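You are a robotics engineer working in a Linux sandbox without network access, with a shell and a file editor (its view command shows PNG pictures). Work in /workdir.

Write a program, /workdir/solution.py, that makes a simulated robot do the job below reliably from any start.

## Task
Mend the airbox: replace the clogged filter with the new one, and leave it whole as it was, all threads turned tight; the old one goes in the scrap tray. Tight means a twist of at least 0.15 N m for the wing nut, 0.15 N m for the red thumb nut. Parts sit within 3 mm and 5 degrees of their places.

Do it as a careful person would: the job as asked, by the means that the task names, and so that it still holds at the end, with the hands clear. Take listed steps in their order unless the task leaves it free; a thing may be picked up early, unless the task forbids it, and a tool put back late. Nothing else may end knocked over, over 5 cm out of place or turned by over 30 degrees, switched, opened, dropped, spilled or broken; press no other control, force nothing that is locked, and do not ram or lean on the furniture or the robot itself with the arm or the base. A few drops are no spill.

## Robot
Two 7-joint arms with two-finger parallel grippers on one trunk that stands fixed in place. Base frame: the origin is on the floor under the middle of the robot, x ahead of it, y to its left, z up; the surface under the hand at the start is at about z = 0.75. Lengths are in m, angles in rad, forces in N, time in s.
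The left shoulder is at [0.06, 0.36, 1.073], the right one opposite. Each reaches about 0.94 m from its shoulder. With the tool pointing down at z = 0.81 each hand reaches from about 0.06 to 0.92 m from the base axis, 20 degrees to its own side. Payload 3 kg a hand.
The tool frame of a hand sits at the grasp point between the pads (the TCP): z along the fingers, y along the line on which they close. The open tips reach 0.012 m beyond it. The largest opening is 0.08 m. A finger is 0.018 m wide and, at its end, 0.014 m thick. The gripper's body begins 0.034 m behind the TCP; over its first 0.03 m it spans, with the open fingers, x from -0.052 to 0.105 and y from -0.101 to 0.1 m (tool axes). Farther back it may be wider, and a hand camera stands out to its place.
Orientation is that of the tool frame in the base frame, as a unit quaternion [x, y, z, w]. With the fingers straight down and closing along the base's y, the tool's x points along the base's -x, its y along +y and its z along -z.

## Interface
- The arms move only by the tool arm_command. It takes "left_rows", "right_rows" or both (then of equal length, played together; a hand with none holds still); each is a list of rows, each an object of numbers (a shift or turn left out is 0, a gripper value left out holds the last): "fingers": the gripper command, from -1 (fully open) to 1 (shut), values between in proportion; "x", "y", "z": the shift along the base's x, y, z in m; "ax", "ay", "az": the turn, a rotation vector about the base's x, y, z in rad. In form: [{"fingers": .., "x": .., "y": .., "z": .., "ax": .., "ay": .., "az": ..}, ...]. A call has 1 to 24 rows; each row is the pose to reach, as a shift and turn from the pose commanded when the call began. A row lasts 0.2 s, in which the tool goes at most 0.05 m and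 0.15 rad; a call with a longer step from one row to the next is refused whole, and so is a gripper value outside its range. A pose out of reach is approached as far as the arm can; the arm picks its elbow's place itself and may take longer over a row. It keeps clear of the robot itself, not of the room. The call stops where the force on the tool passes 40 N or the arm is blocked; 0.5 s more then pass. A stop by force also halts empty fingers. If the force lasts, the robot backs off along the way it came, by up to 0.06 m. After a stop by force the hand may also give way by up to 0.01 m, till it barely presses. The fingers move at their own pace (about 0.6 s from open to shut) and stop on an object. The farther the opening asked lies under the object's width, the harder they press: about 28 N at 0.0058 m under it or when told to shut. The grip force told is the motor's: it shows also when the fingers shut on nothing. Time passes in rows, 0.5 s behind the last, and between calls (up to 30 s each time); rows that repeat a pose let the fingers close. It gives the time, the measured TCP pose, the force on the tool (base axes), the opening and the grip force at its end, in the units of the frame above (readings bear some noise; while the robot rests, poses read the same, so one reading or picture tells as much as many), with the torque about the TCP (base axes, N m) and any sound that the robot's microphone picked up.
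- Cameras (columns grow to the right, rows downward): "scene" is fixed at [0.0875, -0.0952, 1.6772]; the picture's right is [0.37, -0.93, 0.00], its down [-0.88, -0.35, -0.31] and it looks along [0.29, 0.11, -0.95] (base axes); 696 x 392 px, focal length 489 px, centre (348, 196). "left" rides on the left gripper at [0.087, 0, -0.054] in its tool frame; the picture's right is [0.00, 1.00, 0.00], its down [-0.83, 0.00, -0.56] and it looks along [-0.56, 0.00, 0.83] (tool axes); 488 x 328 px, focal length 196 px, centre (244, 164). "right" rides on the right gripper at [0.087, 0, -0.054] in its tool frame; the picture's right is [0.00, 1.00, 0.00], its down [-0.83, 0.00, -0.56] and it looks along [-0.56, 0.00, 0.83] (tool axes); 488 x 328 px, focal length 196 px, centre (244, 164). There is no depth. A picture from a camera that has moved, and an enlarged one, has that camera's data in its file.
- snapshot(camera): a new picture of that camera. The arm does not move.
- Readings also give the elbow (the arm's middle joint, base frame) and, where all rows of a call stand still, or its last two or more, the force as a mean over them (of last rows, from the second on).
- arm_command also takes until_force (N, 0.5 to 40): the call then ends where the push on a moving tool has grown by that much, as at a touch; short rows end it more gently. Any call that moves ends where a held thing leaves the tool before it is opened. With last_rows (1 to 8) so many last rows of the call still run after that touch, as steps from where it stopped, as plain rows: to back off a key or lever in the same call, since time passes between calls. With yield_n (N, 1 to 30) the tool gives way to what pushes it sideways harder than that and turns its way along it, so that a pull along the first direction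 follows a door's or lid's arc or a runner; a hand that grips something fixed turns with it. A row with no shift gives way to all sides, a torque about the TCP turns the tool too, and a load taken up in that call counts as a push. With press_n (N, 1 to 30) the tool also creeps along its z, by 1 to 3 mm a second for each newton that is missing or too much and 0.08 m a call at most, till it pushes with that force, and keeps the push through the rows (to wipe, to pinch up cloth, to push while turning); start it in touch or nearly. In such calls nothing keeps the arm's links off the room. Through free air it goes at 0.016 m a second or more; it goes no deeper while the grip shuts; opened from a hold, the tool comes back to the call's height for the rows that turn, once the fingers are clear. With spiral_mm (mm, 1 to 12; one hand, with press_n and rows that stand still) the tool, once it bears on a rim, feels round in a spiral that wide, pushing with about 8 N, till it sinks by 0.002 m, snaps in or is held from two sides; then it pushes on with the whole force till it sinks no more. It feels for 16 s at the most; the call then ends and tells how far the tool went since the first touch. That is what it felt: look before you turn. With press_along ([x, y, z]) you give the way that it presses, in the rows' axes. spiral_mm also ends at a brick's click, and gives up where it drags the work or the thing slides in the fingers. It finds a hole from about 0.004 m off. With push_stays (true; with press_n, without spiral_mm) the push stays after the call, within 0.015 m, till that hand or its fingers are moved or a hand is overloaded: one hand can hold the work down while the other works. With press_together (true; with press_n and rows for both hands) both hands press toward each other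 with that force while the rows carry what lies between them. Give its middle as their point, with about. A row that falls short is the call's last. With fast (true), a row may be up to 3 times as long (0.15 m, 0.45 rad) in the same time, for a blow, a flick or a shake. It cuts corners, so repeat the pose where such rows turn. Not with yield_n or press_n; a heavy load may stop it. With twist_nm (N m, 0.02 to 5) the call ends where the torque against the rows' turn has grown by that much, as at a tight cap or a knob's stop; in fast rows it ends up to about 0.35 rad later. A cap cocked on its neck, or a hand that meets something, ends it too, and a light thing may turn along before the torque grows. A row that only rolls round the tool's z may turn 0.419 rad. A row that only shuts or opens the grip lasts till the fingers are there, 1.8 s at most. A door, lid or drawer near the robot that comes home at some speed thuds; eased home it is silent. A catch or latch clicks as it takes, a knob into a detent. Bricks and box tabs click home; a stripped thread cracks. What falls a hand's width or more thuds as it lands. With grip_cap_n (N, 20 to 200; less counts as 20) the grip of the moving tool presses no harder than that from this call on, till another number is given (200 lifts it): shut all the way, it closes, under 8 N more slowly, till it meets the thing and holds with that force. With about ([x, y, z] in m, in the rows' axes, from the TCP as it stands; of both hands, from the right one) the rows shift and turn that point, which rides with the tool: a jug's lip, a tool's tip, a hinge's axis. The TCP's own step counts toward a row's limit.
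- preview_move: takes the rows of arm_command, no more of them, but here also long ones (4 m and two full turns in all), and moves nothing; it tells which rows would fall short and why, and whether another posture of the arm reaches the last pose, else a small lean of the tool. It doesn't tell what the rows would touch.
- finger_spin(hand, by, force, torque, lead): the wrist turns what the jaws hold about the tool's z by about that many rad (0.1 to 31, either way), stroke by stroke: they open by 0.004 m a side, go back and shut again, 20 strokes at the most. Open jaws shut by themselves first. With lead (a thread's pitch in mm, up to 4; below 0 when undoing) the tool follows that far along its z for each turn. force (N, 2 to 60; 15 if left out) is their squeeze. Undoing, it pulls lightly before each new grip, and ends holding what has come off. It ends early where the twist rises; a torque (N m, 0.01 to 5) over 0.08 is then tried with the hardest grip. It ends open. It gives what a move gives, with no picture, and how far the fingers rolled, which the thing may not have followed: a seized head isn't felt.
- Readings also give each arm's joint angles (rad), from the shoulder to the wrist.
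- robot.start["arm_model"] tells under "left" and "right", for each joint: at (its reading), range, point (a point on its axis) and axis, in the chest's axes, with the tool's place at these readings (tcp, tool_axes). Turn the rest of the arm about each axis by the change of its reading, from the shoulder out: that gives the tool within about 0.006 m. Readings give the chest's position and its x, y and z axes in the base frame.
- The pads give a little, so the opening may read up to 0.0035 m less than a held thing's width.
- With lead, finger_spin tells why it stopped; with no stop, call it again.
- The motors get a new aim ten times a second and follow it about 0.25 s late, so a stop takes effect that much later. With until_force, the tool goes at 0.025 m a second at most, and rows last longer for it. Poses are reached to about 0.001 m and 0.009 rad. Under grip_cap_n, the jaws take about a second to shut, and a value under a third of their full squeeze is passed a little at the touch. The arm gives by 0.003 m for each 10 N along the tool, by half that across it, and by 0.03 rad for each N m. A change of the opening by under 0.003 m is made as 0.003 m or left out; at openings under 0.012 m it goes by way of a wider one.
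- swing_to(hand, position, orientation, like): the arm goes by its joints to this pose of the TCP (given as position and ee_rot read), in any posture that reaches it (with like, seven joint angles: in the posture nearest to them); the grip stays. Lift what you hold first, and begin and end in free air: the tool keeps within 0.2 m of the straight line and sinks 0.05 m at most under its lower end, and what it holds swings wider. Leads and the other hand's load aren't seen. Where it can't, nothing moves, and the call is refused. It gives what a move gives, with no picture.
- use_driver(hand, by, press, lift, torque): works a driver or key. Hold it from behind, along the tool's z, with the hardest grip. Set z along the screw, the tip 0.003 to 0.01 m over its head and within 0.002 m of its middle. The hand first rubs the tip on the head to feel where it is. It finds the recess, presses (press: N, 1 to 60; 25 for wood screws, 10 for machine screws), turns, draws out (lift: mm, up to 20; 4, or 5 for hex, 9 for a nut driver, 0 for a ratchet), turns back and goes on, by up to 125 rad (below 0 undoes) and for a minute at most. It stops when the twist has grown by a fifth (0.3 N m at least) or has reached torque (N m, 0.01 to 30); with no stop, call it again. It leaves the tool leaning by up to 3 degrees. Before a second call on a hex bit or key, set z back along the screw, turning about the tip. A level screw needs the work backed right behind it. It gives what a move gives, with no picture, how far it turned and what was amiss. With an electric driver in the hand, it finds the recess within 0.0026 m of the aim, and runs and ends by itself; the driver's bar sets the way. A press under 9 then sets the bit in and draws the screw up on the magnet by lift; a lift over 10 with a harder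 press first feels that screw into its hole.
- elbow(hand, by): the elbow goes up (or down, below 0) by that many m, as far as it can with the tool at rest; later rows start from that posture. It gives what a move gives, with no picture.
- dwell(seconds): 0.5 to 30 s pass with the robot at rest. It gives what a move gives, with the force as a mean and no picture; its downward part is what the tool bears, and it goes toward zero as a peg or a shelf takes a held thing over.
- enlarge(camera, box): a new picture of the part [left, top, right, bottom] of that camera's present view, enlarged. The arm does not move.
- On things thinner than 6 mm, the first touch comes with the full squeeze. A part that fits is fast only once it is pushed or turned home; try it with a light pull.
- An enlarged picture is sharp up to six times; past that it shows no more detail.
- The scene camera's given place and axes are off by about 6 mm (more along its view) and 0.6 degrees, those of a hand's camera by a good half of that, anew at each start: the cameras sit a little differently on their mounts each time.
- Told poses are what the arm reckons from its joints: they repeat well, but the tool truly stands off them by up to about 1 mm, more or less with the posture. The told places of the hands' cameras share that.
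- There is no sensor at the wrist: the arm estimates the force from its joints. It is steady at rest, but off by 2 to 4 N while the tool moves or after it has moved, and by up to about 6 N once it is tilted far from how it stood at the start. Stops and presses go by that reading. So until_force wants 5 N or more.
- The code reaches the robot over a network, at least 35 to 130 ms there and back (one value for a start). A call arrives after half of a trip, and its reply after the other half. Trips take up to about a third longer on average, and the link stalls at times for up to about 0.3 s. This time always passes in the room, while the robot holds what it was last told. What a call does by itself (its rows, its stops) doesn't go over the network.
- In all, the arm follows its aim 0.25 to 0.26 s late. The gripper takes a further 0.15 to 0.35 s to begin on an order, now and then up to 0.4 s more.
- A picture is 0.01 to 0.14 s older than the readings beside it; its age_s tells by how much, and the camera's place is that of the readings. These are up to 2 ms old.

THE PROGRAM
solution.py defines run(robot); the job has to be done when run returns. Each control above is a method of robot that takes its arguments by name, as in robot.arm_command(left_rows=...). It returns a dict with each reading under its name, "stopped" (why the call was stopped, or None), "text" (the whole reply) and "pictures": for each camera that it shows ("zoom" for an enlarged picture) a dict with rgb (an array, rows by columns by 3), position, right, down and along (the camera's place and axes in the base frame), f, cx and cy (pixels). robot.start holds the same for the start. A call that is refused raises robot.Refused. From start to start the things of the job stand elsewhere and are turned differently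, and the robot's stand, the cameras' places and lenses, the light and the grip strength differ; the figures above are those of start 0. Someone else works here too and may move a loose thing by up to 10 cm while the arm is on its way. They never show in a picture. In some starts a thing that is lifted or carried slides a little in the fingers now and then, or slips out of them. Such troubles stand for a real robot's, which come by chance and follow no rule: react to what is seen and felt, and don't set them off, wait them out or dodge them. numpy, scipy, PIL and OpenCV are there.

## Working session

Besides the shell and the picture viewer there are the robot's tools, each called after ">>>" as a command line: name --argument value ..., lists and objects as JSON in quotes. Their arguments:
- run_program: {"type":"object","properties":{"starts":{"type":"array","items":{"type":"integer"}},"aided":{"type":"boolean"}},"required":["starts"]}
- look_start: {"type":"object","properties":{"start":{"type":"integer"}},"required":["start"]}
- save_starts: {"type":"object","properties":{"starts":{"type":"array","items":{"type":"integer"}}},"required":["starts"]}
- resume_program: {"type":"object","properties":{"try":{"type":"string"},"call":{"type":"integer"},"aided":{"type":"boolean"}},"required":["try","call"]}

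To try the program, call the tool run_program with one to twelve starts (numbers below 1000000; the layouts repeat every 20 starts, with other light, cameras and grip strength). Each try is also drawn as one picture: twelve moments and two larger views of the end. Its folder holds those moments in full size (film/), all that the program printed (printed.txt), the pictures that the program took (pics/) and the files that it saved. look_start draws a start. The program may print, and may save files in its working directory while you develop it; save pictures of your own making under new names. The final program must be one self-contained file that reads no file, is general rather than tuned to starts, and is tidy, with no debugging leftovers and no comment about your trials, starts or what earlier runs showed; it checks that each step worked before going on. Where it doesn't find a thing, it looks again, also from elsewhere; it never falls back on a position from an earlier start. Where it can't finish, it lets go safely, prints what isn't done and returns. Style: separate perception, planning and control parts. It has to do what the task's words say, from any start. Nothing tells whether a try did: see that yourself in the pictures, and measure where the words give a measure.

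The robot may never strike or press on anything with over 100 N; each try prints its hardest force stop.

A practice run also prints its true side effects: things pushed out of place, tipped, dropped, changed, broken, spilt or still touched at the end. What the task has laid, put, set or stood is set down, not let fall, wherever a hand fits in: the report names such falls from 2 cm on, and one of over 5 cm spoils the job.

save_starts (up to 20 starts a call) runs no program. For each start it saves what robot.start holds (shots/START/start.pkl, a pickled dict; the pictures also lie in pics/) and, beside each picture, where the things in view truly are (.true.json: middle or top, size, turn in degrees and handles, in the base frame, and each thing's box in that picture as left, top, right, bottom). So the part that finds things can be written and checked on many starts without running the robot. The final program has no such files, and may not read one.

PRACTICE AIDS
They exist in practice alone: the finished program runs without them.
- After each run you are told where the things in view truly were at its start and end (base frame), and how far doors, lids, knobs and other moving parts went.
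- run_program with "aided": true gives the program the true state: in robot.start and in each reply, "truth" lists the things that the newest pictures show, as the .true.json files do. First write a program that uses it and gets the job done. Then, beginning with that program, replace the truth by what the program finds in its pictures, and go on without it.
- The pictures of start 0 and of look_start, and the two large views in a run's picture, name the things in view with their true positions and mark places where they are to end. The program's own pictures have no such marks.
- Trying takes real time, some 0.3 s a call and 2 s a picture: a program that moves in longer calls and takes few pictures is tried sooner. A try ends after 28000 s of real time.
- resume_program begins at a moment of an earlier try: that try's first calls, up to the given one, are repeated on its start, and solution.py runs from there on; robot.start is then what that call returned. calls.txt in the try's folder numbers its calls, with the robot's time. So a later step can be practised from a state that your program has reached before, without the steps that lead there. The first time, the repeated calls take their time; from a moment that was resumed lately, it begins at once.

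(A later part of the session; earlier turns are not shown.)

```bash
cd /workdir && cat src/6_job.py; cat dev/spy.py; cat dev/build.sh
```

```text
# ----------------------------------------------------------------------------
# Looking: where the camera goes, and what its pictures tell about the world
# ----------------------------------------------------------------------------

SURVEY = [(0.42, -0.2, 1.1, 0, 0.3), (0.42, 0.03, 1.1, 0, 0.3), (0.36, -0.1, 1.15, 0, 0.15), (0.48, 0.12, 1.1, 0.5, 0.3),
          (0.4, -0.18, 1.12, -0.5, 0.3)]
SEEN = 0.48  # the least likeness of a thing that is really there
HOVER = 0.045


class Eyes:
    def __init__(self, camera, pilot):
        self.camera, self.pilot, self.arm, self.world = camera, pilot, pilot.arm, pilot.world

    def view(self):
        world, tool = self.world, self.arm.pose
        riders = [(fingers_model(self.arm.opening), tool)]
        if world.held:
            riders.append((world.held.model, tool * world.hold))
        return self.camera.view(riders, [(thing.model, pose) for thing, pose in world.obstacles()])

    def survey(self):
        """Find the closed box, calibrate the camera on it, and find all else on the bench."""
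        arm, world = self.arm, self.world
        for count in (2, 5, 5):
            arm.move(np.r_[arm.aim.p[:2], 1.12, 0, 0])
            views = []
            for place in SURVEY[:count]:
                arm.move(place)
                views.append(self.view())
            box, score = find_closed_box(world.cover.model, views)
            if score > SEEN and self.calibrate_on(box, views) and self.find_surroundings(views):
                for part in (world.cover, *world.thumb_nuts):
                    world.put_inside(part)
                return
        raise Failure("the airbox, the new filter and the tray were not all found")

    def calibrate_on(self, box, far_views):
        arm, world = self.arm, self.world
        views = {0: list(far_views), 1: [], 2: []}
        for y, z, quarters in ((0, 0.18, 0), (0, 0.09, 0), (0, 0.09, 2), (0, 0.09, 1), (STUD_Y, 0.07, 0), (-STUD_Y, 0.07, 0)):
            yaw = box.yaw + quarters * np.pi / 2
            if abs(yaw - arm.aim_yaw) > 1:
                arm.roll(yaw)
            arm.move(np.r_[box.apply((0, y, z)), yaw, 0])
            view = self.view()
            views[quarters] += [view, self.camera.close_up(view, box.apply((0, 0, 0.02)), 0.045)]
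        error, box, score = calibrate(views[0], views[2], views[1], world.cover.model, box)
        note("calibrated", error.p * 1000, score)
        if score > 0.27:
            self.camera.error, world.housing.pose = error, box.moved((0, 0, -RIM))
        return score > 0.27

    def find_surroundings(self, views):
        world, box = self.world, self.world.housing.pose
        tray, tray_score = find_coloured(world.tray.model, views, BENCH)
        new_filter, filter_score = find_coloured(world.new_filter.model, views, BENCH)
        if min(tray_score, filter_score) < SEEN:
            return False
        corner, corner_score = find_bench_corner(views, box, tray)
        leaflet, leaflet_score = search(world.leaflet.model, views, Pose(box.p + (0.28, 0, 0)), 0.18, 0.35)
        note("surroundings", tray_score, filter_score, corner_score, leaflet_score)
        world.tray.pose, world.new_filter.pose, world.corner, world.leaflet.pose = tray, new_filter, corner, leaflet
        return True

    def close_ups(self, view, thing, pose):
        """The view, with enlarged pictures of what tells most about the thing's place."""
        world = self.world
        if thing is world.housing:
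            balls = [(pose.apply((0, y, 0.076)), 0.02) for y in (-STUD_Y, STUD_Y)]
        elif thing is world.cover:
            balls = [(pose.apply((0, 0, 0.02)), 0.04)]
        else:
            balls = [(pose.apply((0, 0, 0.7 * thing.model.height)), thing.model.radius + 0.008)] * (thing is not world.tray)
        return [view] + [self.camera.close_up(view, *ball) for ball in balls if view.shows(ball[0])]

    def sight(self, thing, view=None, span=0.012, swing=0.35):
        """Look for the thing near where it is thought to be, and note its pose. True if it is seen."""
        view = view or self.view()
        pose, score = search(thing.model, [view], thing.pose, span, np.pi if thing is self.world.wing_nut else swing)
        if score > 0.2:
            views = self.close_ups(view, thing, pose)
            pose, score = search(thing.model, views, pose, 0.004, 0.003 / thing.model.radius, 0.0005)
        note("sight", thing, pose, score)
        if score > SEEN:
            self.world.update(thing, pose)
        return score > SEEN

    def locate(self, thing, view=None):
        """Update the thing's pose. True if it was where it was thought to be, so that the hand has not moved."""
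        if self.sight(thing, view):
            return True
        self.hunt(thing)
        return False

    def hunt(self, thing):
        """Look for a thing that is not where it was, from several places."""
        for place in plan_lookouts(self.world, thing.pose.p + thing.model.height * UP, 0.15)[:9:3]:
            if self.pilot.try_travel(place) and self.sight(thing, span=0.13, swing=np.pi):
                return
        raise Failure(f"the {thing.name} was not found")

    def measure_hold(self, view):
        """Find how the part lies in the fingers. True if it is seen there."""
        world, tool = self.world, self.arm.pose
        part = world.held
        views = self.close_ups(view, part, tool * world.hold)
        rolls = (-0.15, 0, 0.15) if part is world.wing_nut else [0]
        for span in (0.006, 0.016):
            pose, score = search_in_hand(part.model, views, tool, world.hold, rolls, span)
            note("hold", part, pose, score, tool.inverse() * pose)
            if score > SEEN:
                world.hold = tool.inverse() * pose
                return True
        return False

    def measure_stud(self, view, tip):
        pose, score = search(stud_model(), [self.camera.close_up(view, tip, 0.01)], Pose(tip), 0.003, step=0.0003)
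        note("stud", (pose.p - tip) * 1000, score)
        return pose.p if score > SEEN else tip

    def rise_of(self, nut):
        """How far the nut stands over its seat, seen from over it; None if it is not on its stud."""
        view, seat = self.view(), Pose((*nut.pose.p[:2], self.world.seat(nut).p[2]), nut.pose.R)
        pose, score = search_on_stud(nut.model, self.close_ups(view, nut, seat), seat, np.pi / 2)
        note("rise", nut, pose, score, pose.p[2] - seat.p[2])
        if score < SEEN:
            return None
        nut.pose = pose
        return pose.p[2] - seat.p[2]


# ----------------------------------------------------------------------------
# Handling: taking parts, setting them down and fitting them
# ----------------------------------------------------------------------------


class Handler:
    def __init__(self, eyes):
        self.eyes, self.pilot, self.arm, self.world = eyes, eyes.pilot, eyes.arm, eyes.world

    def reach_for(self, part, roll=0.0):
        """Find the part and bring the open fingers round it."""
        arm, world = self.arm, self.world
        for _ in range(6):
            if abs(arm.opening - part.ready) > 0.003:
                arm.grip(part.ready)
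            if arm.askew:
                self.pilot.start_afresh()
            self.pilot.travel(raised(plan_grip(world, part), HOVER))
            if not self.eyes.locate(part):
                continue
            goal = plan_grip(world, part)
            if part.model.symmetry:
                goal[3] = arm.aim_yaw + wrap(goal[3] - arm.aim_yaw, np.pi / 2 if part is world.cover else np.pi) + roll
            else:
                goal[3] = arm.aim_yaw
            goal[4] = arm.place[4]
            arm.roll(goal[3])
            if arm.move(raised(goal, 0.035)) and arm.move(raised(goal, 0.022)) and arm.settle_on(goal, until_force=8, step=0.004):
                return
            arm.move(raised(goal, HOVER))
        raise Failure(f"the hand did not get round the {part.name}")

    def pick(self, part):
        arm, world = self.arm, self.world
        for _ in range(3):
            self.reach_for(part)
            arm.grip(part.width + 0.009 if part.spread else 0.0)
            if self.pilot.grips(part):
                clear = BENCH + MIDDLE_STUD_TOP + 0.012 - part.pose.p[2] if part in world.inside else 0.02
                hold = arm.pose.inverse() * part.pose
                axes = hold.R if part is world.cover else turn((0, -arm.place[4], 0)) @ DOWN
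                world.take(part, Pose((hold.p[0], 0, hold.p[2]), axes))
                self.pilot.checked(arm.rise(clear, step=0.012))
                return
            arm.grip(part.ready)
            arm.rise(HOVER)
        raise Failure(f"the {part.name} could not be gripped")

    def let_go(self):
        """Open the fingers, rise, and give the level pose in which the part was left."""
        arm, world = self.arm, self.world
        part, pose = world.held, arm.pose * world.hold
        world.held = None
        arm.grip(0.008 if part.spread else part.ready)
        arm.rise(HOVER)
        return Pose.level(*pose.p, pose.yaw)

    def place_for(self, underside, yaw):
        """The hand's place that brings the held part upright onto the point."""
        hold = self.world.hold
        axis = (hand_pose((0, 0, 0), 0) * hold).R[:, 2]
        pitch = -np.arctan2(axis[0], axis[2])
        pitch *= abs(pitch) > 0.025
        return np.r_[underside - hand_pose((0, 0, 0), yaw, pitch).apply(hold.p), yaw, pitch]

    def press_down(self, level):
        """Lower the held part until it bears. Gives how far its underside then is over the level."""
        arm, checked = self.arm, self.pilot.checked

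        def gap():
            return (arm.pose * self.world.hold).p[2] - level

        if gap() < 0.006 or checked(arm.rise(0.004 - gap(), 0.005, until_force=7)):
            checked(arm.rise(-0.002 - gap(), 0.0013, until_force=6))
        return gap()

    def set_down(self, point, yaw):
        """Set the held part down on the point, and see that it stands there."""
        part = self.world.held
        self.pilot.travel(raised(self.place_for(point, yaw), HOVER))
        self.eyes.measure_hold(self.eyes.view())
        self.pilot.checked(self.arm.move(raised(self.place_for(point, yaw), 0.035)))
        gap = self.press_down(point[2])
        note("down", part, gap)
        if gap > 0.004:
            self.pilot.checked(self.arm.rise(0.01))
            gap = self.press_down(point[2])
        if gap > 0.004:
            self.pilot.checked(self.arm.rise(HOVER))
            raise Blocked
        pose = self.let_go()
        part.pose = pose.moved((point[2] - pose.p[2]) * UP)
        self.eyes.locate(part)

    def park(self, part):
        world = self.world
        later = [p for p in world.parts[:5] if p is not part and (p in world.inside or p.pose is None)]
        spots = []

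        def plan():
            spots.append(plan_parking(world, part, later, spots))
            if spots[-1] is None or len(spots) > 4:
                raise Failure(f"there is no room to put the {part.name} down")

        def deliver():
            while True:
                try:
                    return self.set_down(np.r_[spots[-1][:2], BENCH], spots[-1][3])
                except Blocked:
                    plan()

        plan()
        self.carry(part, deliver)

    def scrap(self):
        tray = self.world.tray
        for _ in range(3):
            self.pilot.travel((*tray.pose.p[:2], BENCH + 0.11, 0, 0))
            if self.eyes.locate(tray):
                break
        self.set_down(tray.pose.p + 0.004 * UP, 0.0)

    def aim_at_stud(self):
        """Bring the held part over its stud, and measure both. Gives the stud's tip."""
        world, eyes = self.world, self.eyes
        part = world.held
        for _ in range(5):
            box = world.housing.pose
            over = world.stud_tip(part) + (box.R @ (0.08, 0, 0.05) if part is world.cover else 0.025 * UP)
            self.pilot.travel((*over + world.hold.p[2] * UP, box.yaw, 0))
            view = eyes.view()
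            if eyes.locate(world.cover if world.cover in world.inside else world.housing, view) \
                    and abs(wrap(world.housing.pose.yaw - box.yaw)) < 0.15:
                eyes.measure_hold(view)
                tip = world.stud_tip(part)
                return eyes.measure_stud(view, tip) if part in world.nuts else tip
        raise Failure("the box does not stay in its place")

    def fit(self, rest):
        """Put the held part over its stud and lower it until it lies rest metres over its seat."""
        arm, world, checked = self.arm, self.world, self.pilot.checked
        part = world.held
        for _ in range(5):
            tip = self.aim_at_stud()
            yaw = world.housing.pose.yaw
            if part is world.cover:
                yaw -= wrap((hand_pose((0, 0, 0), 0) * world.hold).yaw, np.pi)
            place, level = self.place_for(tip, yaw), world.seat(part).p[2] + rest
            checked(arm.move(raised(place, 0.018)))
            checked(arm.move(raised(place, 0.009)))
            checked(arm.settle_on(raised(place, 0.003)))
            entered = checked(arm.settle_on(raised(place, -0.004), until_force=6, step=0.0015))
            gap = self.press_down(level) if entered else (arm.pose * world.hold).p[2] - level
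            note("fit", part, gap, (arm.pose.p - place[:3])[:2] * 1000)
            if gap > 0.002:
                checked(arm.feel_in())
                gap = self.press_down(level)
                note("felt", part, gap, (arm.pose.p - place[:3])[:2] * 1000)
            if gap < 0.002:
                return level
            checked(arm.move(raised(place, 0.015), step=0.01))
        raise Failure(f"the {part.name} does not go onto its stud")

    def install(self):
        world = self.world
        part = world.held
        level = self.fit(LOOSE if part in world.nuts else 0.0)
        pose = self.let_go()
        world.put_inside(part, pose.moved((level - pose.p[2]) * UP))
        if not self.eyes.sight(part):
            raise Failure(f"the {part.name} is not in its place")

    def carry(self, part, deliver):
        """Take the part and deliver it; if it slips on the way, find it and start over."""
        for _ in range(5):
            try:
                self.pick(part)
                return deliver()
            except Slipped:
                self.recover(part)
        raise Failure(f"the {part.name} keeps slipping")

    def recover(self, part):
        arm, world = self.arm, self.world
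        where = arm.pose.p
        world.held = None
        arm.grip(part.ready)
        arm.rise(HOVER)
        note("SLIPPED", part, where, peek=True)
        part.pose = world.seat(part)
        if np.linalg.norm(where[:2] - part.pose.p[:2]) < 0.02 and self.eyes.sight(part):
            world.inside.append(part)
        else:
            part.pose = Pose.level(*where[:2], BENCH, arm.yaw)
            self.eyes.hunt(part)
< truncated lines 328-371 >
...= self.eyes.rise_of(nut)
            if rise is not None:
                return rise
            self.eyes.locate(world.cover if world.cover in world.inside else world.housing)
        raise Failure(f"the {nut.name} is not on its stud")

    def unscrew(self, nut):
        arm = self.arm
        for _ in range(4):
            rise = self.reach(nut)
            start, sweep = self.stroke(nut, 1)
            going = arm.regrip(nut.ready, self.grip_point(nut, rise), start) \
                and arm.twist_through([0.0] + steps(0, 0.6, 0.08) + steps(0.6, sweep, 0.3), 15 * GIVE)
            arm.ease_off()
            while going and rise + sweep * PITCH < LOOSE + 3 * PITCH:
                rise += sweep * PITCH
                start, sweep = self.stroke(nut, 1)
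                going = arm.regrip(nut.ready, self.grip_point(nut, rise + 2 * PITCH), start, sweep)
            if self.leave(nut) > LOOSE - 0.0012 and going:
                return
        raise Failure(f"the {nut.name} does not come loose")

    def run_down(self, nut, rise, until):
        """Spin the free nut down to that rise. False if a stroke was stopped."""
        arm = self.arm
        while rise > until + 0.3 * PITCH:
            start, sweep = self.stroke(nut, -1)
            sweep = max(sweep, (until - rise) / PITCH)
            point = self.grip_point(nut, rise - 2 * PITCH)
            if rise < LOOSE - 2 * PITCH:
                going = arm.regrip(nut.ready, point, start, sweep)
            else:
                going = arm.regrip(nut.ready, point, start) and arm.twist_through([0.0] + steps(0, sweep, 0.25), 6 * GIVE)
                arm.ease_off()
            if not going:
                return False
            rise += sweep * PITCH
        return True

    def tighten(self, nut, rise):
        """Turn the nut in small steps until it resists. Gives the twist that it then bears, or 0."""
        arm = self.arm
        wanted, count, further = (0.27, 4, 0) if nut is self.world.wing_nut else (0.17, 5, 3)
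        arm.grip(nut.ready)
        free, felt, twists, left = [], [], [0.0], 0.0
        for _ in range(6):
            arm.twist_through([-0.08] * 2)
            free.append(arm.felt_twist())
        arm.roll(arm.aim_yaw + 0.48)
        while rise > -8 * PITCH and np.sum(np.array(twists) > 0.1) < 20:
            if left <= 0:
                arm.ease_off()
                start, sweep = self.stroke(nut, -1)
                arm.regrip(nut.ready, self.grip_point(nut, rise), start)
                left, unloaded = 0.4 - sweep, arm.push
            angle = 0.07 if twists[-1] > 0.08 else 0.14
            sink = min(0.8 * GIVE * (unloaded + 11 - arm.push), arm.pose.p[2] - self.grip_point(nut, 0)[2] + 0.002)
            if not arm.twist_through([-angle] * 2, sink):
                break
            rise, left = rise - angle * PITCH, left - angle
            felt.append(arm.felt_twist())
            twists = np.array(felt) - np.median(free + felt[:-8])
            note("step", nut, rise / PITCH, twists[-1], arm.twist, arm.push, arm.pose.p[2], peek=twists[-1] > 0.08)
            if len(felt) >= count + further and twists[-count - further:][:count].mean() > wanted and twists[-count:].mean() > TIGHT:
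                arm.ease_off()
                return twists[-count:].mean()
        arm.ease_off()
        return np.mean(twists[-10:])

    def screw_down(self, nut):
        """Gives the twist that the nut was tightened to."""
        for attempt in range(3):
            rise = self.reach(nut)
            rise, margin = (rise, 8 * PITCH) if attempt else (LOOSE, 3.5 * PITCH)
            twist = self.tighten(nut, min(rise, margin)) if self.run_down(nut, rise, margin) else 0.0
            note("done", nut, twist, peek=True)
            if self.leave(nut) < 0.0015 and twist > TIGHT:
                return twist
        raise Failure(f"the {nut.name} does not come tight")


# ----------------------------------------------------------------------------
# The job
# ----------------------------------------------------------------------------


class Job:
    def __init__(self, robot):
        self.robot, self.arm, self.world = robot, Arm(robot, "right"), World()
        self.pilot = Pilot(self.arm, self.world)
        self.camera = Camera(robot, "right")
        self.eyes = Eyes(self.camera, self.pilot)
        self.handler = Handler(self.eyes)
        self.spanner = Spanner(self.handler)

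    def clear_left_arm(self):
        arm = Arm(self.robot, "left")
        arm.move(np.r_[arm.aim.p[:2], 1.15, arm.aim_yaw, 0])
        arm.move((0.32, 0.58, 1.15, 0, 0))

    def take_off(self, part):
        if part in self.world.nuts:
            self.spanner.unscrew(part)
        self.handler.park(part)

    def put_on(self, part):
        self.handler.carry(part, self.handler.install)
        if part in self.world.nuts:
            print(f"The {part.name} is tight at {self.spanner.screw_down(part):.2f} N m.")

    def open_box(self):
        world = self.world
        self.take_off(world.cover)
        for part in (world.wing_nut, world.plate, world.old_filter):
            world.put_inside(part)

    def finish(self):
        self.pilot.travel(self.world.over_box())
        self.eyes.view()

    def steps(self):
        world, handler = self.world, self.handler
        yield self.clear_left_arm,
        yield self.eyes.survey,
        for nut in world.thumb_nuts:
            yield self.take_off, nut
        yield self.open_box,
        yield self.take_off, world.wing_nut
        yield self.take_off, world.plate
        yield handler.carry, world.old_filter, handler.scrap
        for part in (world.new_filter, world.plate, world.wing_nut, world.cover, *world.thumb_nuts):
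            yield self.put_on, part
        yield self.finish,

    def run(self):
        for k, (action, *arguments) in enumerate(self.steps()):
            note("STEP", k)
            action(*arguments)


def run(robot):
    try:
        Job(robot).run()
    except Failure as failure:
        print("Not done:", failure)


# ---- dev only ----
import pickle, traceback, time
np.set_printoptions(precision=2, suppress=True, linewidth=200)
class Spy:
    def __init__(s, robot):
        s.r = robot; s.start = robot.start; s.Refused = robot.Refused; s.n = 0; s.truth = robot.start.get('truth') or []; s.f = open('log.txt', 'w'); s.t = 0; s.T = {}
    def log(s, *a): print(*a, file=s.f, flush=True)
    def __getattr__(s, name):
        def call(**kw):
            s.n += 1
            r = getattr(s.r, name)(**kw)
            for p in (r.get('pictures') or {}).values(): p['tag'] = s.n
            if 'truth' in r and name == 'snapshot':
                s.truth = r['truth']; stale(s)
                for t in s.truth:
                    if 'centre' in t and any(k in t['name'] for k in ('tray', 'leaflet', 'filter housing')):
                        o = s.T.get(t['name'])
                        if o and np.abs(np.subtract(o['centre'], t['centre'])).max() > 0.008: s.log('   MOVED', s.n, t['name'], o['centre'], o['yaw'], t['centre'], t['yaw'])
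                        s.T[t['name']] = t
            if 'right_position' in r and 'left_rows' not in kw:
                s.t = r['t']; o = {k: v for k, v in kw.items() if not k.endswith('rows')}
                g = lambda k: r['right_' + k]
                s.log(f"  c{s.n} t{r['t']:.0f} n{len(kw.get('right_rows', []))} {o or ''} p{g('position')} y{Pose(R=Rotation.from_quat(g('ee_rot')).as_matrix()).yaw:.2f} F{g('contact_force')} Mz{g('moment')[2]} w{g('grip_width')} g{g('grip_force')} q{g('joint angles')[1]:.1f},{g('joint angles')[2]:.1f}", short(r['stopped']), r.get('heard') or '')
            return r
        return call
STALE = set()
def stale(s):
    w = JOB.world
    for th in w.parts + [w.tray, w.housing]:
        if th.pose is None: continue
        t = truth_of(th, th.pose.p)
        if t and ('thumb' not in th.name or sum('thumb' in x['name'] for x in s.truth) == 2):
            d = np.linalg.norm(np.array(t['centre'][:2]) - th.pose.p[:2]); key = (th.name, round(t['centre'][0], 2), round(t['centre'][1], 2))
            if d > 0.022 and key not in STALE: STALE.add(key); s.log(f'STALE c{s.n}', th.name, th.pose.p[:2], '->', t['centre'], t['yaw'], t['tilt'])
STATES = {}
def checkpoint(k):
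    w = JOB.world; pk = lambda p: p and (p.p.tolist(), p.R.tolist())
    STATES[k] = dict(n=SPY.n, t=SPY.t, things={t.name: pk(t.pose) for t in w.parts + [w.housing, w.tray, w.leaflet]}, corner=pk(w.corner), inside=[p.name for p in w.inside],
                     error=pk(JOB.camera.error), aim=pk(JOB.arm.aim), aim_yaw=float(JOB.arm.aim_yaw))
    pickle.dump(STATES, open('states.pkl', 'wb'))
def restore(st):
    w = JOB.world; T = {t.name: t for t in w.parts + [w.housing, w.tray, w.leaflet]}; un = lambda p: p and Pose(*p)
    for n, p in st['things'].items(): T[n].pose = un(p)
    w.corner, w.inside, JOB.camera.error, JOB.arm.aim, JOB.arm.aim_yaw = un(st['corner']), [T[n] for n in st['inside']], un(st['error']), un(st['aim']), st['aim_yaw']
def short(t):
    import re
    return 'STOP ' + re.sub(r'stopped in |\(right hand\)|the | on tool', '', t)[:60] if t else ''
SPY = None; REC = []
KEY = {'cover': 'cover', 'housing': 'filter housing', 'scrap tray': 'scrap tray'}
def truth_of(thing, near):
    key = KEY.get(thing.name, 'thumb' if 'thumb' in thing.name else thing.name)
    c = [t for t in SPY.truth if key in t['name'] and 'centre' in t]
    return min(c, key=lambda t: np.linalg.norm(np.array(t['centre'])[:2] - near[:2]), default=None)
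def note(what, *a, peek=False):
    out = []; thing = None
    if what == 'STEP': checkpoint(a[0])
    for x in a:
        if isinstance(x, Thing): thing = x; out.append(x.name)
        elif isinstance(x, Pose) and thing is not None and x is a[1]:
            t = truth_of(thing, x.p); mid = x.apply((0.014 * (thing.name == 'housing'), 0, (thing.model.height if thing.name != 'housing' else .09) / 2))
            out.append(f"at{np.round(x.p, 4).tolist()} yaw{np.degrees(x.yaw):.1f}" + (f" err{(mid - t['centre']) * 1000} tyaw{t['yaw'] + 90} tilt{t['tilt']}" if t else ''))
        elif isinstance(x, Pose): out.append(f"p{x.p * 1000} r{np.degrees(turn_vector(x.R @ DOWN))}")
        elif isinstance(x, float): out.append(f"{x:.4f}")
        else: out.append(str(x))
    if peek and SPY.start.get('truth') is not None:
        SPY.snapshot(camera='right'); t = truth_of(thing, JOB.arm.pose.p); h = truth_of(JOB.world.housing, JOB.arm.pose.p)
        out.append(f"T{t and (t['centre'], t['yaw'], t['tilt'])} H{h and (h['centre'][:2], h['yaw'])}")
    SPY.log(f"{what} c{SPY.n}", *out)
_vi = View.__init__
def _view_init(self, picture, *a, **k):
    _vi(self, picture, *a, **k)
    if 'tag' in picture:
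        names = {id(t.model): t.name for t in JOB.world.parts + [JOB.world.housing, JOB.world.tray, JOB.world.leaflet]}
        pk = lambda L: [(names.get(id(m), 'fingers'), p.p, p.R) for m, p in L]
        REC.append(dict(tag=picture['tag'], err=(JOB.camera.error.p, JOB.camera.error.R), opening=JOB.arm.opening, riders=pk(self.riders), others=pk(self.blockers[len(self.riders):]), truth=SPY.truth))
View.__init__ = _view_init
_ji = Job.__init__
def _job_init(self, robot):
    global JOB
    JOB = self; _ji(self, robot)
Job.__init__ = _job_init
_run = run
def run(robot):
    global SPY
    SPY = Spy(robot); t0 = time.process_time()
    try: _run(SPY)
    except Exception:
        SPY.log(traceback.format_exc()); print(traceback.format_exc()[-300:])
    pickle.dump(REC, open('views.pkl', 'wb')); print(f'cpu {time.process_time() - t0:.0f}')
cd /workdir; cat src/[1-9]_*.py dev/spy.py $1 > solution.py; python3 -c "import solution"
```

```bash
cd /workdir && sed -n 322,375p src/6_job.py; cat dev/st.py dev/t20.py dev/t6.py dev/rec.py dev/viz.py dev/sum.py dev/tw.py dev/x2.py; ls; ls runs 2>/dev/null | tail -30
```

```text
        part.pose = world.seat(part)
        if np.linalg.norm(where[:2] - part.pose.p[:2]) < 0.02 and self.eyes.sight(part):
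            world.inside.append(part)
        else:
            part.pose = Pose.level(*where[:2], BENCH, arm.yaw)
            self.eyes.hunt(part)


# ----------------------------------------------------------------------------
# Threads
# ----------------------------------------------------------------------------

PITCH = 0.001 / (2 * np.pi)  # metres that a nut travels for each radian
LOOSE = 0.0062  # how high a nut lies over its seat when it is off the thread
TIGHT = 0.15


class Spanner:
    """Turns nuts with the fingers. The box stands loose on the bench, so the hand leans on it while it twists hard."""

    def __init__(self, handler):
        self.handler, self.eyes, self.arm, self.world = handler, handler.eyes, handler.arm, handler.world

    def reach(self, nut):
        """Bring the fingers round the nut; the wing nut is turned by its hub, with the wings between the fingers."""
        self.handler.reach_for(nut, np.pi / 2 * (nut is self.world.wing_nut))
        return nut.pose.p[2] - self.world.seat(nut).p[2]

    def grip_point(self, nut, rise):
        return np.r_[nut.pose.p[:2], self.world.seat(nut).p[2] + nut.grip_z + np.clip(rise, 0, LOOSE)]

    def stroke(self, nut, way):
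        """The hand's yaw at the start of the next stroke, and its sweep; way is 1 to undo, -1 to do up."""
        arm = self.arm
        if nut is not self.world.wing_nut:
            return arm.middle_yaw - 2 * way, 4.0 * way
        start = arm.middle_yaw - 0.8 * way
        start += wrap(arm.aim_yaw - start, np.pi)
        return start, arm.middle_yaw + way * np.pi / 2 - start

    def leave(self, nut):
        """Let go of the nut and look at it from above. Gives its rise."""
        arm, world = self.arm, self.world
        arm.grip(nut.ready)
        arm.rise(HOVER)
        if nut is world.wing_nut:
            nut.pose = Pose.level(*nut.pose.p, arm.aim_yaw + np.pi / 2)
        for _ in range(2):
            self.eyes.pilot.travel(raised(plan_grip(world, nut), HOVER))
            rise = self.eyes.rise_of(nut)
            if rise is not None:
                return rise
            self.eyes.locate(world.cover if world.cover in world.inside else world.housing)
        raise Failure(f"the {nut.name} is not on its stud")
from bundle import *; import pickle,time
np.set_printoptions(precision=3, suppress=True, linewidth=200)
def state(run,k=None):
    S=pickle.load(open(f'runs/{run}/states.pkl','rb')); st=S[max(S) if k is None else k]; w=World()
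    T={t.name:t for t in w.parts+[w.housing,w.tray,w.leaflet]}; un=lambda p:p and Pose(*p)
    for n,p in st['things'].items(): T[n].pose=un(p)
    w.corner,w.inside=un(st['corner']),[T[n] for n in st['inside']]; return w
from t6 import *
for st in CORN:
    w=world(st); t0=time.time(); w.inside=[w.cover]; o=[]
    for n in w.thumb_nuts: w.put_inside(n)
    for p in (*w.thumb_nuts,w.cover,w.wing_nut,w.plate):
        w.take(p,p.usual_hold()); later=[q for q in w.parts[:5] if q is not p and (q in w.inside or q.pose is None)]
        s=plan_parking(w,p,later); w.held=None
        if s is None: o.append('NONE'); continue
        p.pose=Pose.level(*s[:2],.75,s[3])
    g=[plan_grip(w,p) for p in w.parts if p.pose is not None]
    print(st,f'{time.time()-t0:.1f}s',o,[(round(x[3],1),x[4]) for x in g], [round(float(shaft_clearance(w,w.obstacles(but=p),hand_balls(p.ready),plan_grip(w,p)[None])[0]),3) for p in w.parts if p.pose is not None])
from bundle import *; from t4 import T0; import time
CORN={0:(.23,.297),1:(.23,.3),2:(.279,.251),3:(.229,.397),4:(.38,.35),5:(.38,.347),6:(.23,.296),7:(.279,.394),8:(.33,.245),9:(.228,.2),10:(.23,.39),12:(.337,.303),13:(.335,.2)}
CORN[9]=(.228,.35)
def world(st):
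    T=T0(st); w=World(); P=lambda n,z=.75:Pose.level(*T[n]['centre'][:2],z,np.radians(T[n]['yaw']+90))
    w.corner=Pose((*CORN[st],.75)); w.housing.pose=P('housing cover'); w.cover.pose=P('housing cover',.82)
    w.tray.pose=P('scrap tray'); w.leaflet.pose=P('airbox leaflet'); w.new_filter.pose=P('new filter'); return w
def plot(w,spots,label=''):
    im=np.full((230,420,3),255,np.uint8); px=lambda p:np.c_[(0.5-np.atleast_2d(p)[:,1])*300,(0.92-np.atleast_2d(p)[:,0])*300].astype(np.int32)
    cv2.polylines(im,[px(w.corner.apply([(.6,0,0),(0,0,0),(0,-1.3,0)]))],0,(0,0,0)); cv2.polylines(im,[px(w.corner.apply(CRASH_BAR))],0,(200,0,0),3)
    for r in REACH: cv2.circle(im,tuple(px(SHOULDER)[0].tolist()),int(r*300),(180,180,180))
    for t,p in w.obstacles(): cv2.polylines(im,[cv2.convexHull(px(p.apply(t.model.hull)))],1,(0,0,255))
    for t,s in spots.items():
        p=Pose.level(*s); cv2.fillConvexPoly(im,cv2.convexHull(px(p.apply(t.model.hull))),(0,160,0)); cv2.polylines(im,[px(p.apply([(0,0,0),(-.04,0,0)]))],0,(255,0,255))
    cv2.putText(im,label,(3,15),0,.5,(0,0,0)); return im
if __name__=='__main__':
    ims=[]
    for st in CORN:
        if st==1: continue
        w=world(st); t0=time.time(); sp=plan_parking(w,w.parts[:5]); ims.append(plot(w,sp,f'{st} n={len(sp)} {time.time()-t0:.1f}s'))
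    save(ims,3)
from bundle import *; import pickle,re
W=World(); THINGS={t.name:t for t in W.parts+[W.housing,W.tray,W.leaflet]}
class Run:
    def __init__(s,d):
        s.d=d if d.startswith('runs') else glob.glob('runs/'+d)[0]; s.R={r['tag']:r for r in pickle.load(open(s.d+'/views.pkl','rb'))}; s.log=open(s.d+'/log.txt').read().splitlines()
        fs=sorted([f for f in glob.glob(s.d+'/pics/*.png') if '/000_' not in f],key=lambda f:int(f.split('/')[-1].split('_')[0])); s.F={}; k=0
        for t,r in sorted(s.R.items()):
            p=(Pose(*r['riders'][0][1:])*MOUNT).p
            while np.linalg.norm(np.array(json.load(open(fs[k][:-4]+'.json'))['position'])-p)>0.003: k+=1
            s.F[t]=fs[k]; k+=1
    def view(s,tag):
        r=s.R[tag]; f=s.F[tag]
        un=lambda L:[(fingers_model(r['opening']) if n=='fingers' else THINGS[n].model,Pose(p,R)) for n,p,R in L]
        v=View(load(f),Pose(*r['err']),un(r['riders']),un(r['others'])); v.tool=v.riders[0][1]; v.rec=r; v.zoom='zoom' in f; v.tag=tag; return v
    def group(s,tag):
        "full view and zooms up to tag"
        t=tag
        while t not in s.R or 'zoom' in s.F[t]: t-=1
        return [s.view(k) for k in range(t,tag+1) if k in s.R]
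    def notes(s,what,name):
        return [int(l.split()[1][1:]) for l in s.log if l.startswith(what+' ') and name in l]
def truth_pose(v,thing,near):
    key={'cover':'cover','housing':'filter housing'}.get(thing.name,'thumb' if 'thumb' in thing.name else thing.name)
    t=min([t for t in v.rec['truth'] if key in t['name'] and 'centre' in t],key=lambda t:np.linalg.norm(np.array(t['centre'])[:2]-near[:2]))
    p=Pose.level(*t['centre'],np.radians(t['yaw']+90)); h=.09 if thing.name=='housing' else thing.model.height
    return p*Pose((-0.014*(thing.name=='housing'),0,-h/2))
import cv2,numpy as np
def draw(view,items,S=2,crop=None):
    im=cv2.resize(view.rgb,None,fx=S,fy=S,interpolation=cv2.INTER_CUBIC)
    for model,pose in items:
        pts,_=model.seen_edges(pose,view)
        for u,v in view.project(pose.apply(pts)):
            cv2.circle(im,(int(((u+.5)*S-.5)*16),int(((v+.5)*S-.5)*16)),14,(0,255,0),-1,cv2.LINE_AA,4)
    if crop is not None:
        im=im[crop[1]*S:crop[3]*S,crop[0]*S:crop[2]*S]
    return im
def save(ims,cols=2,out='/tmp/a.png'):
    h=max(i.shape[0] for i in ims); w=max(i.shape[1] for i in ims)
    ims=[np.pad(i,((0,h-i.shape[0]),(0,w-i.shape[1]),(0,0))) for i in ims]
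    while len(ims)%cols: ims.append(ims[0]*0)
    cv2.imwrite(out,np.vstack([np.hstack(ims[k:k+cols]) for k in range(0,len(ims),cols)])[...,::-1])
import sys,glob,re
for d in sorted(glob.glob(f'runs/{sys.argv[1]}_start*'),key=lambda d:int(d.split('start')[1])):
    L=open(d+'/log.txt').read().splitlines(); o=[]
    for l in L:
        w=l.split()
        if not w: continue
        name=''.join(x[0] for x in w[2:4])
        if w[0]=='straightened': o.append('S')
        elif w[0] in('SLIPPED','STALE','MOVED') or 'Error' in l: o.append('\n    '+l.strip()[:150]+'\n    ')
        elif w[0]=='sight' and float(w[-1])<.45: o.append(f'low:{name}{w[1]}={w[-1][:4]}')
        elif w[0]=='hold':
            s=float(re.search(r' ([-\d.]+) p\[',l).group(1))
            if s<.55: o.append(f'lowhold:{name}{w[1]}={s:.2f}')
        elif w[0]=='fit' and float(re.search(r' (-?0\.\d{4}) ',l).group(1))>.002: o.append(f'miss:{name}{w[1]}')
        elif w[0]=='felt': o.append(f'felt={float(re.search(r" (-?0\.\d{4}) ",l).group(1))*1e3:.1f}')
        elif w[0]=='done': o.append(f'{name}={float(re.search(r" (-?[0-9.]+)( T|$)",l).group(1)):.2f}')
        elif 'passed' in l or 'blocked' in l: o.append('HARD'+w[0])
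    print(d.split('_')[1],' '.join(o))
import sys,re
L=open(f'runs/{sys.argv[1]}/log.txt').read().splitlines(); o=[]
for l in L:
    if l.startswith('step'):
        m=re.match(r'step c(\d+) (.*?) (-?\d+\.\d+) (-?\d+\.\d+) (-?\d+\.\d+) (-?\d+\.\d+) (\d+\.\d+)(.*)',l)
        t=re.search(r'T\(\[(.*?)\], ([-\d.]+), \d+\) H\(\[(.*?)\], ([-\d.]+)',m[8])
        o.append(f"{float(m[3]):.1f}:{float(m[4])*100:.0f}/{float(m[6]):.0f}/{float(m[7])*1e4%100:.0f}"+(f"[{float(t[2]):.0f},{float(t[4]):.0f}]" if t else ''))
    elif l.startswith('done'): print(l[:40],'|',' '.join(o[-int(sys.argv[2]):]),'\n'); o=[]


def _x2(self):
    self.clear_left_arm(); arm = self.arm
    for yaw, pitches in ((-np.pi / 2, (0, 0.4, 0.6, 0.75, 0.9, 1.05, 1.2)), (np.pi / 2, (-0.3, -0.45, -0.6, -0.8))):
        arm.move((0.385, -0.19, 0.95, arm.aim_yaw, 0)); arm.roll(yaw); arm.grip(0.036)
        for pitch in pitches:
            arm.move((0.385, -0.19, 0.86, yaw, pitch))
            arm.move((0.385, -0.19, 0.80, yaw, pitch), until_force=7, step=0.005) and arm.move((0.385, -0.19, 0.755, yaw, pitch), until_force=7, step=0.002)
            z = arm.pose.p[2] - 0.75
            print(pitch, f'z {z * 1000:.1f} model {max(0.012 * np.cos(pitch) + 0.009 * abs(np.sin(pitch)), -0.034 * np.cos(pitch) + (0.052 if pitch > 0 else -0.105) * np.sin(pitch)) * 1000:.1f}', arm.joints, f'{arm.yaw:.2f} {pitch_of(arm.pose):.2f}', short(arm.stopped))
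            arm.move((0.385, -0.19, 0.86, yaw, pitch))
Job.run = _x2
dev
pics
runs
shots
solution.py
src
start0
016_start17
016_start5
017_start13
017_start14
017_start17
017_start18
017_start20
017_start22
017_start23
017_start25
017_start26
017_start29
018_start17
019_start17
020_start23
021_start17
022_start23
023_start17
023_start23
023_start30
023_start31
023_start32
023_start33
023_start34
023_start35
023_start36
023_start37
023_start38
023_start39
024_start31
```

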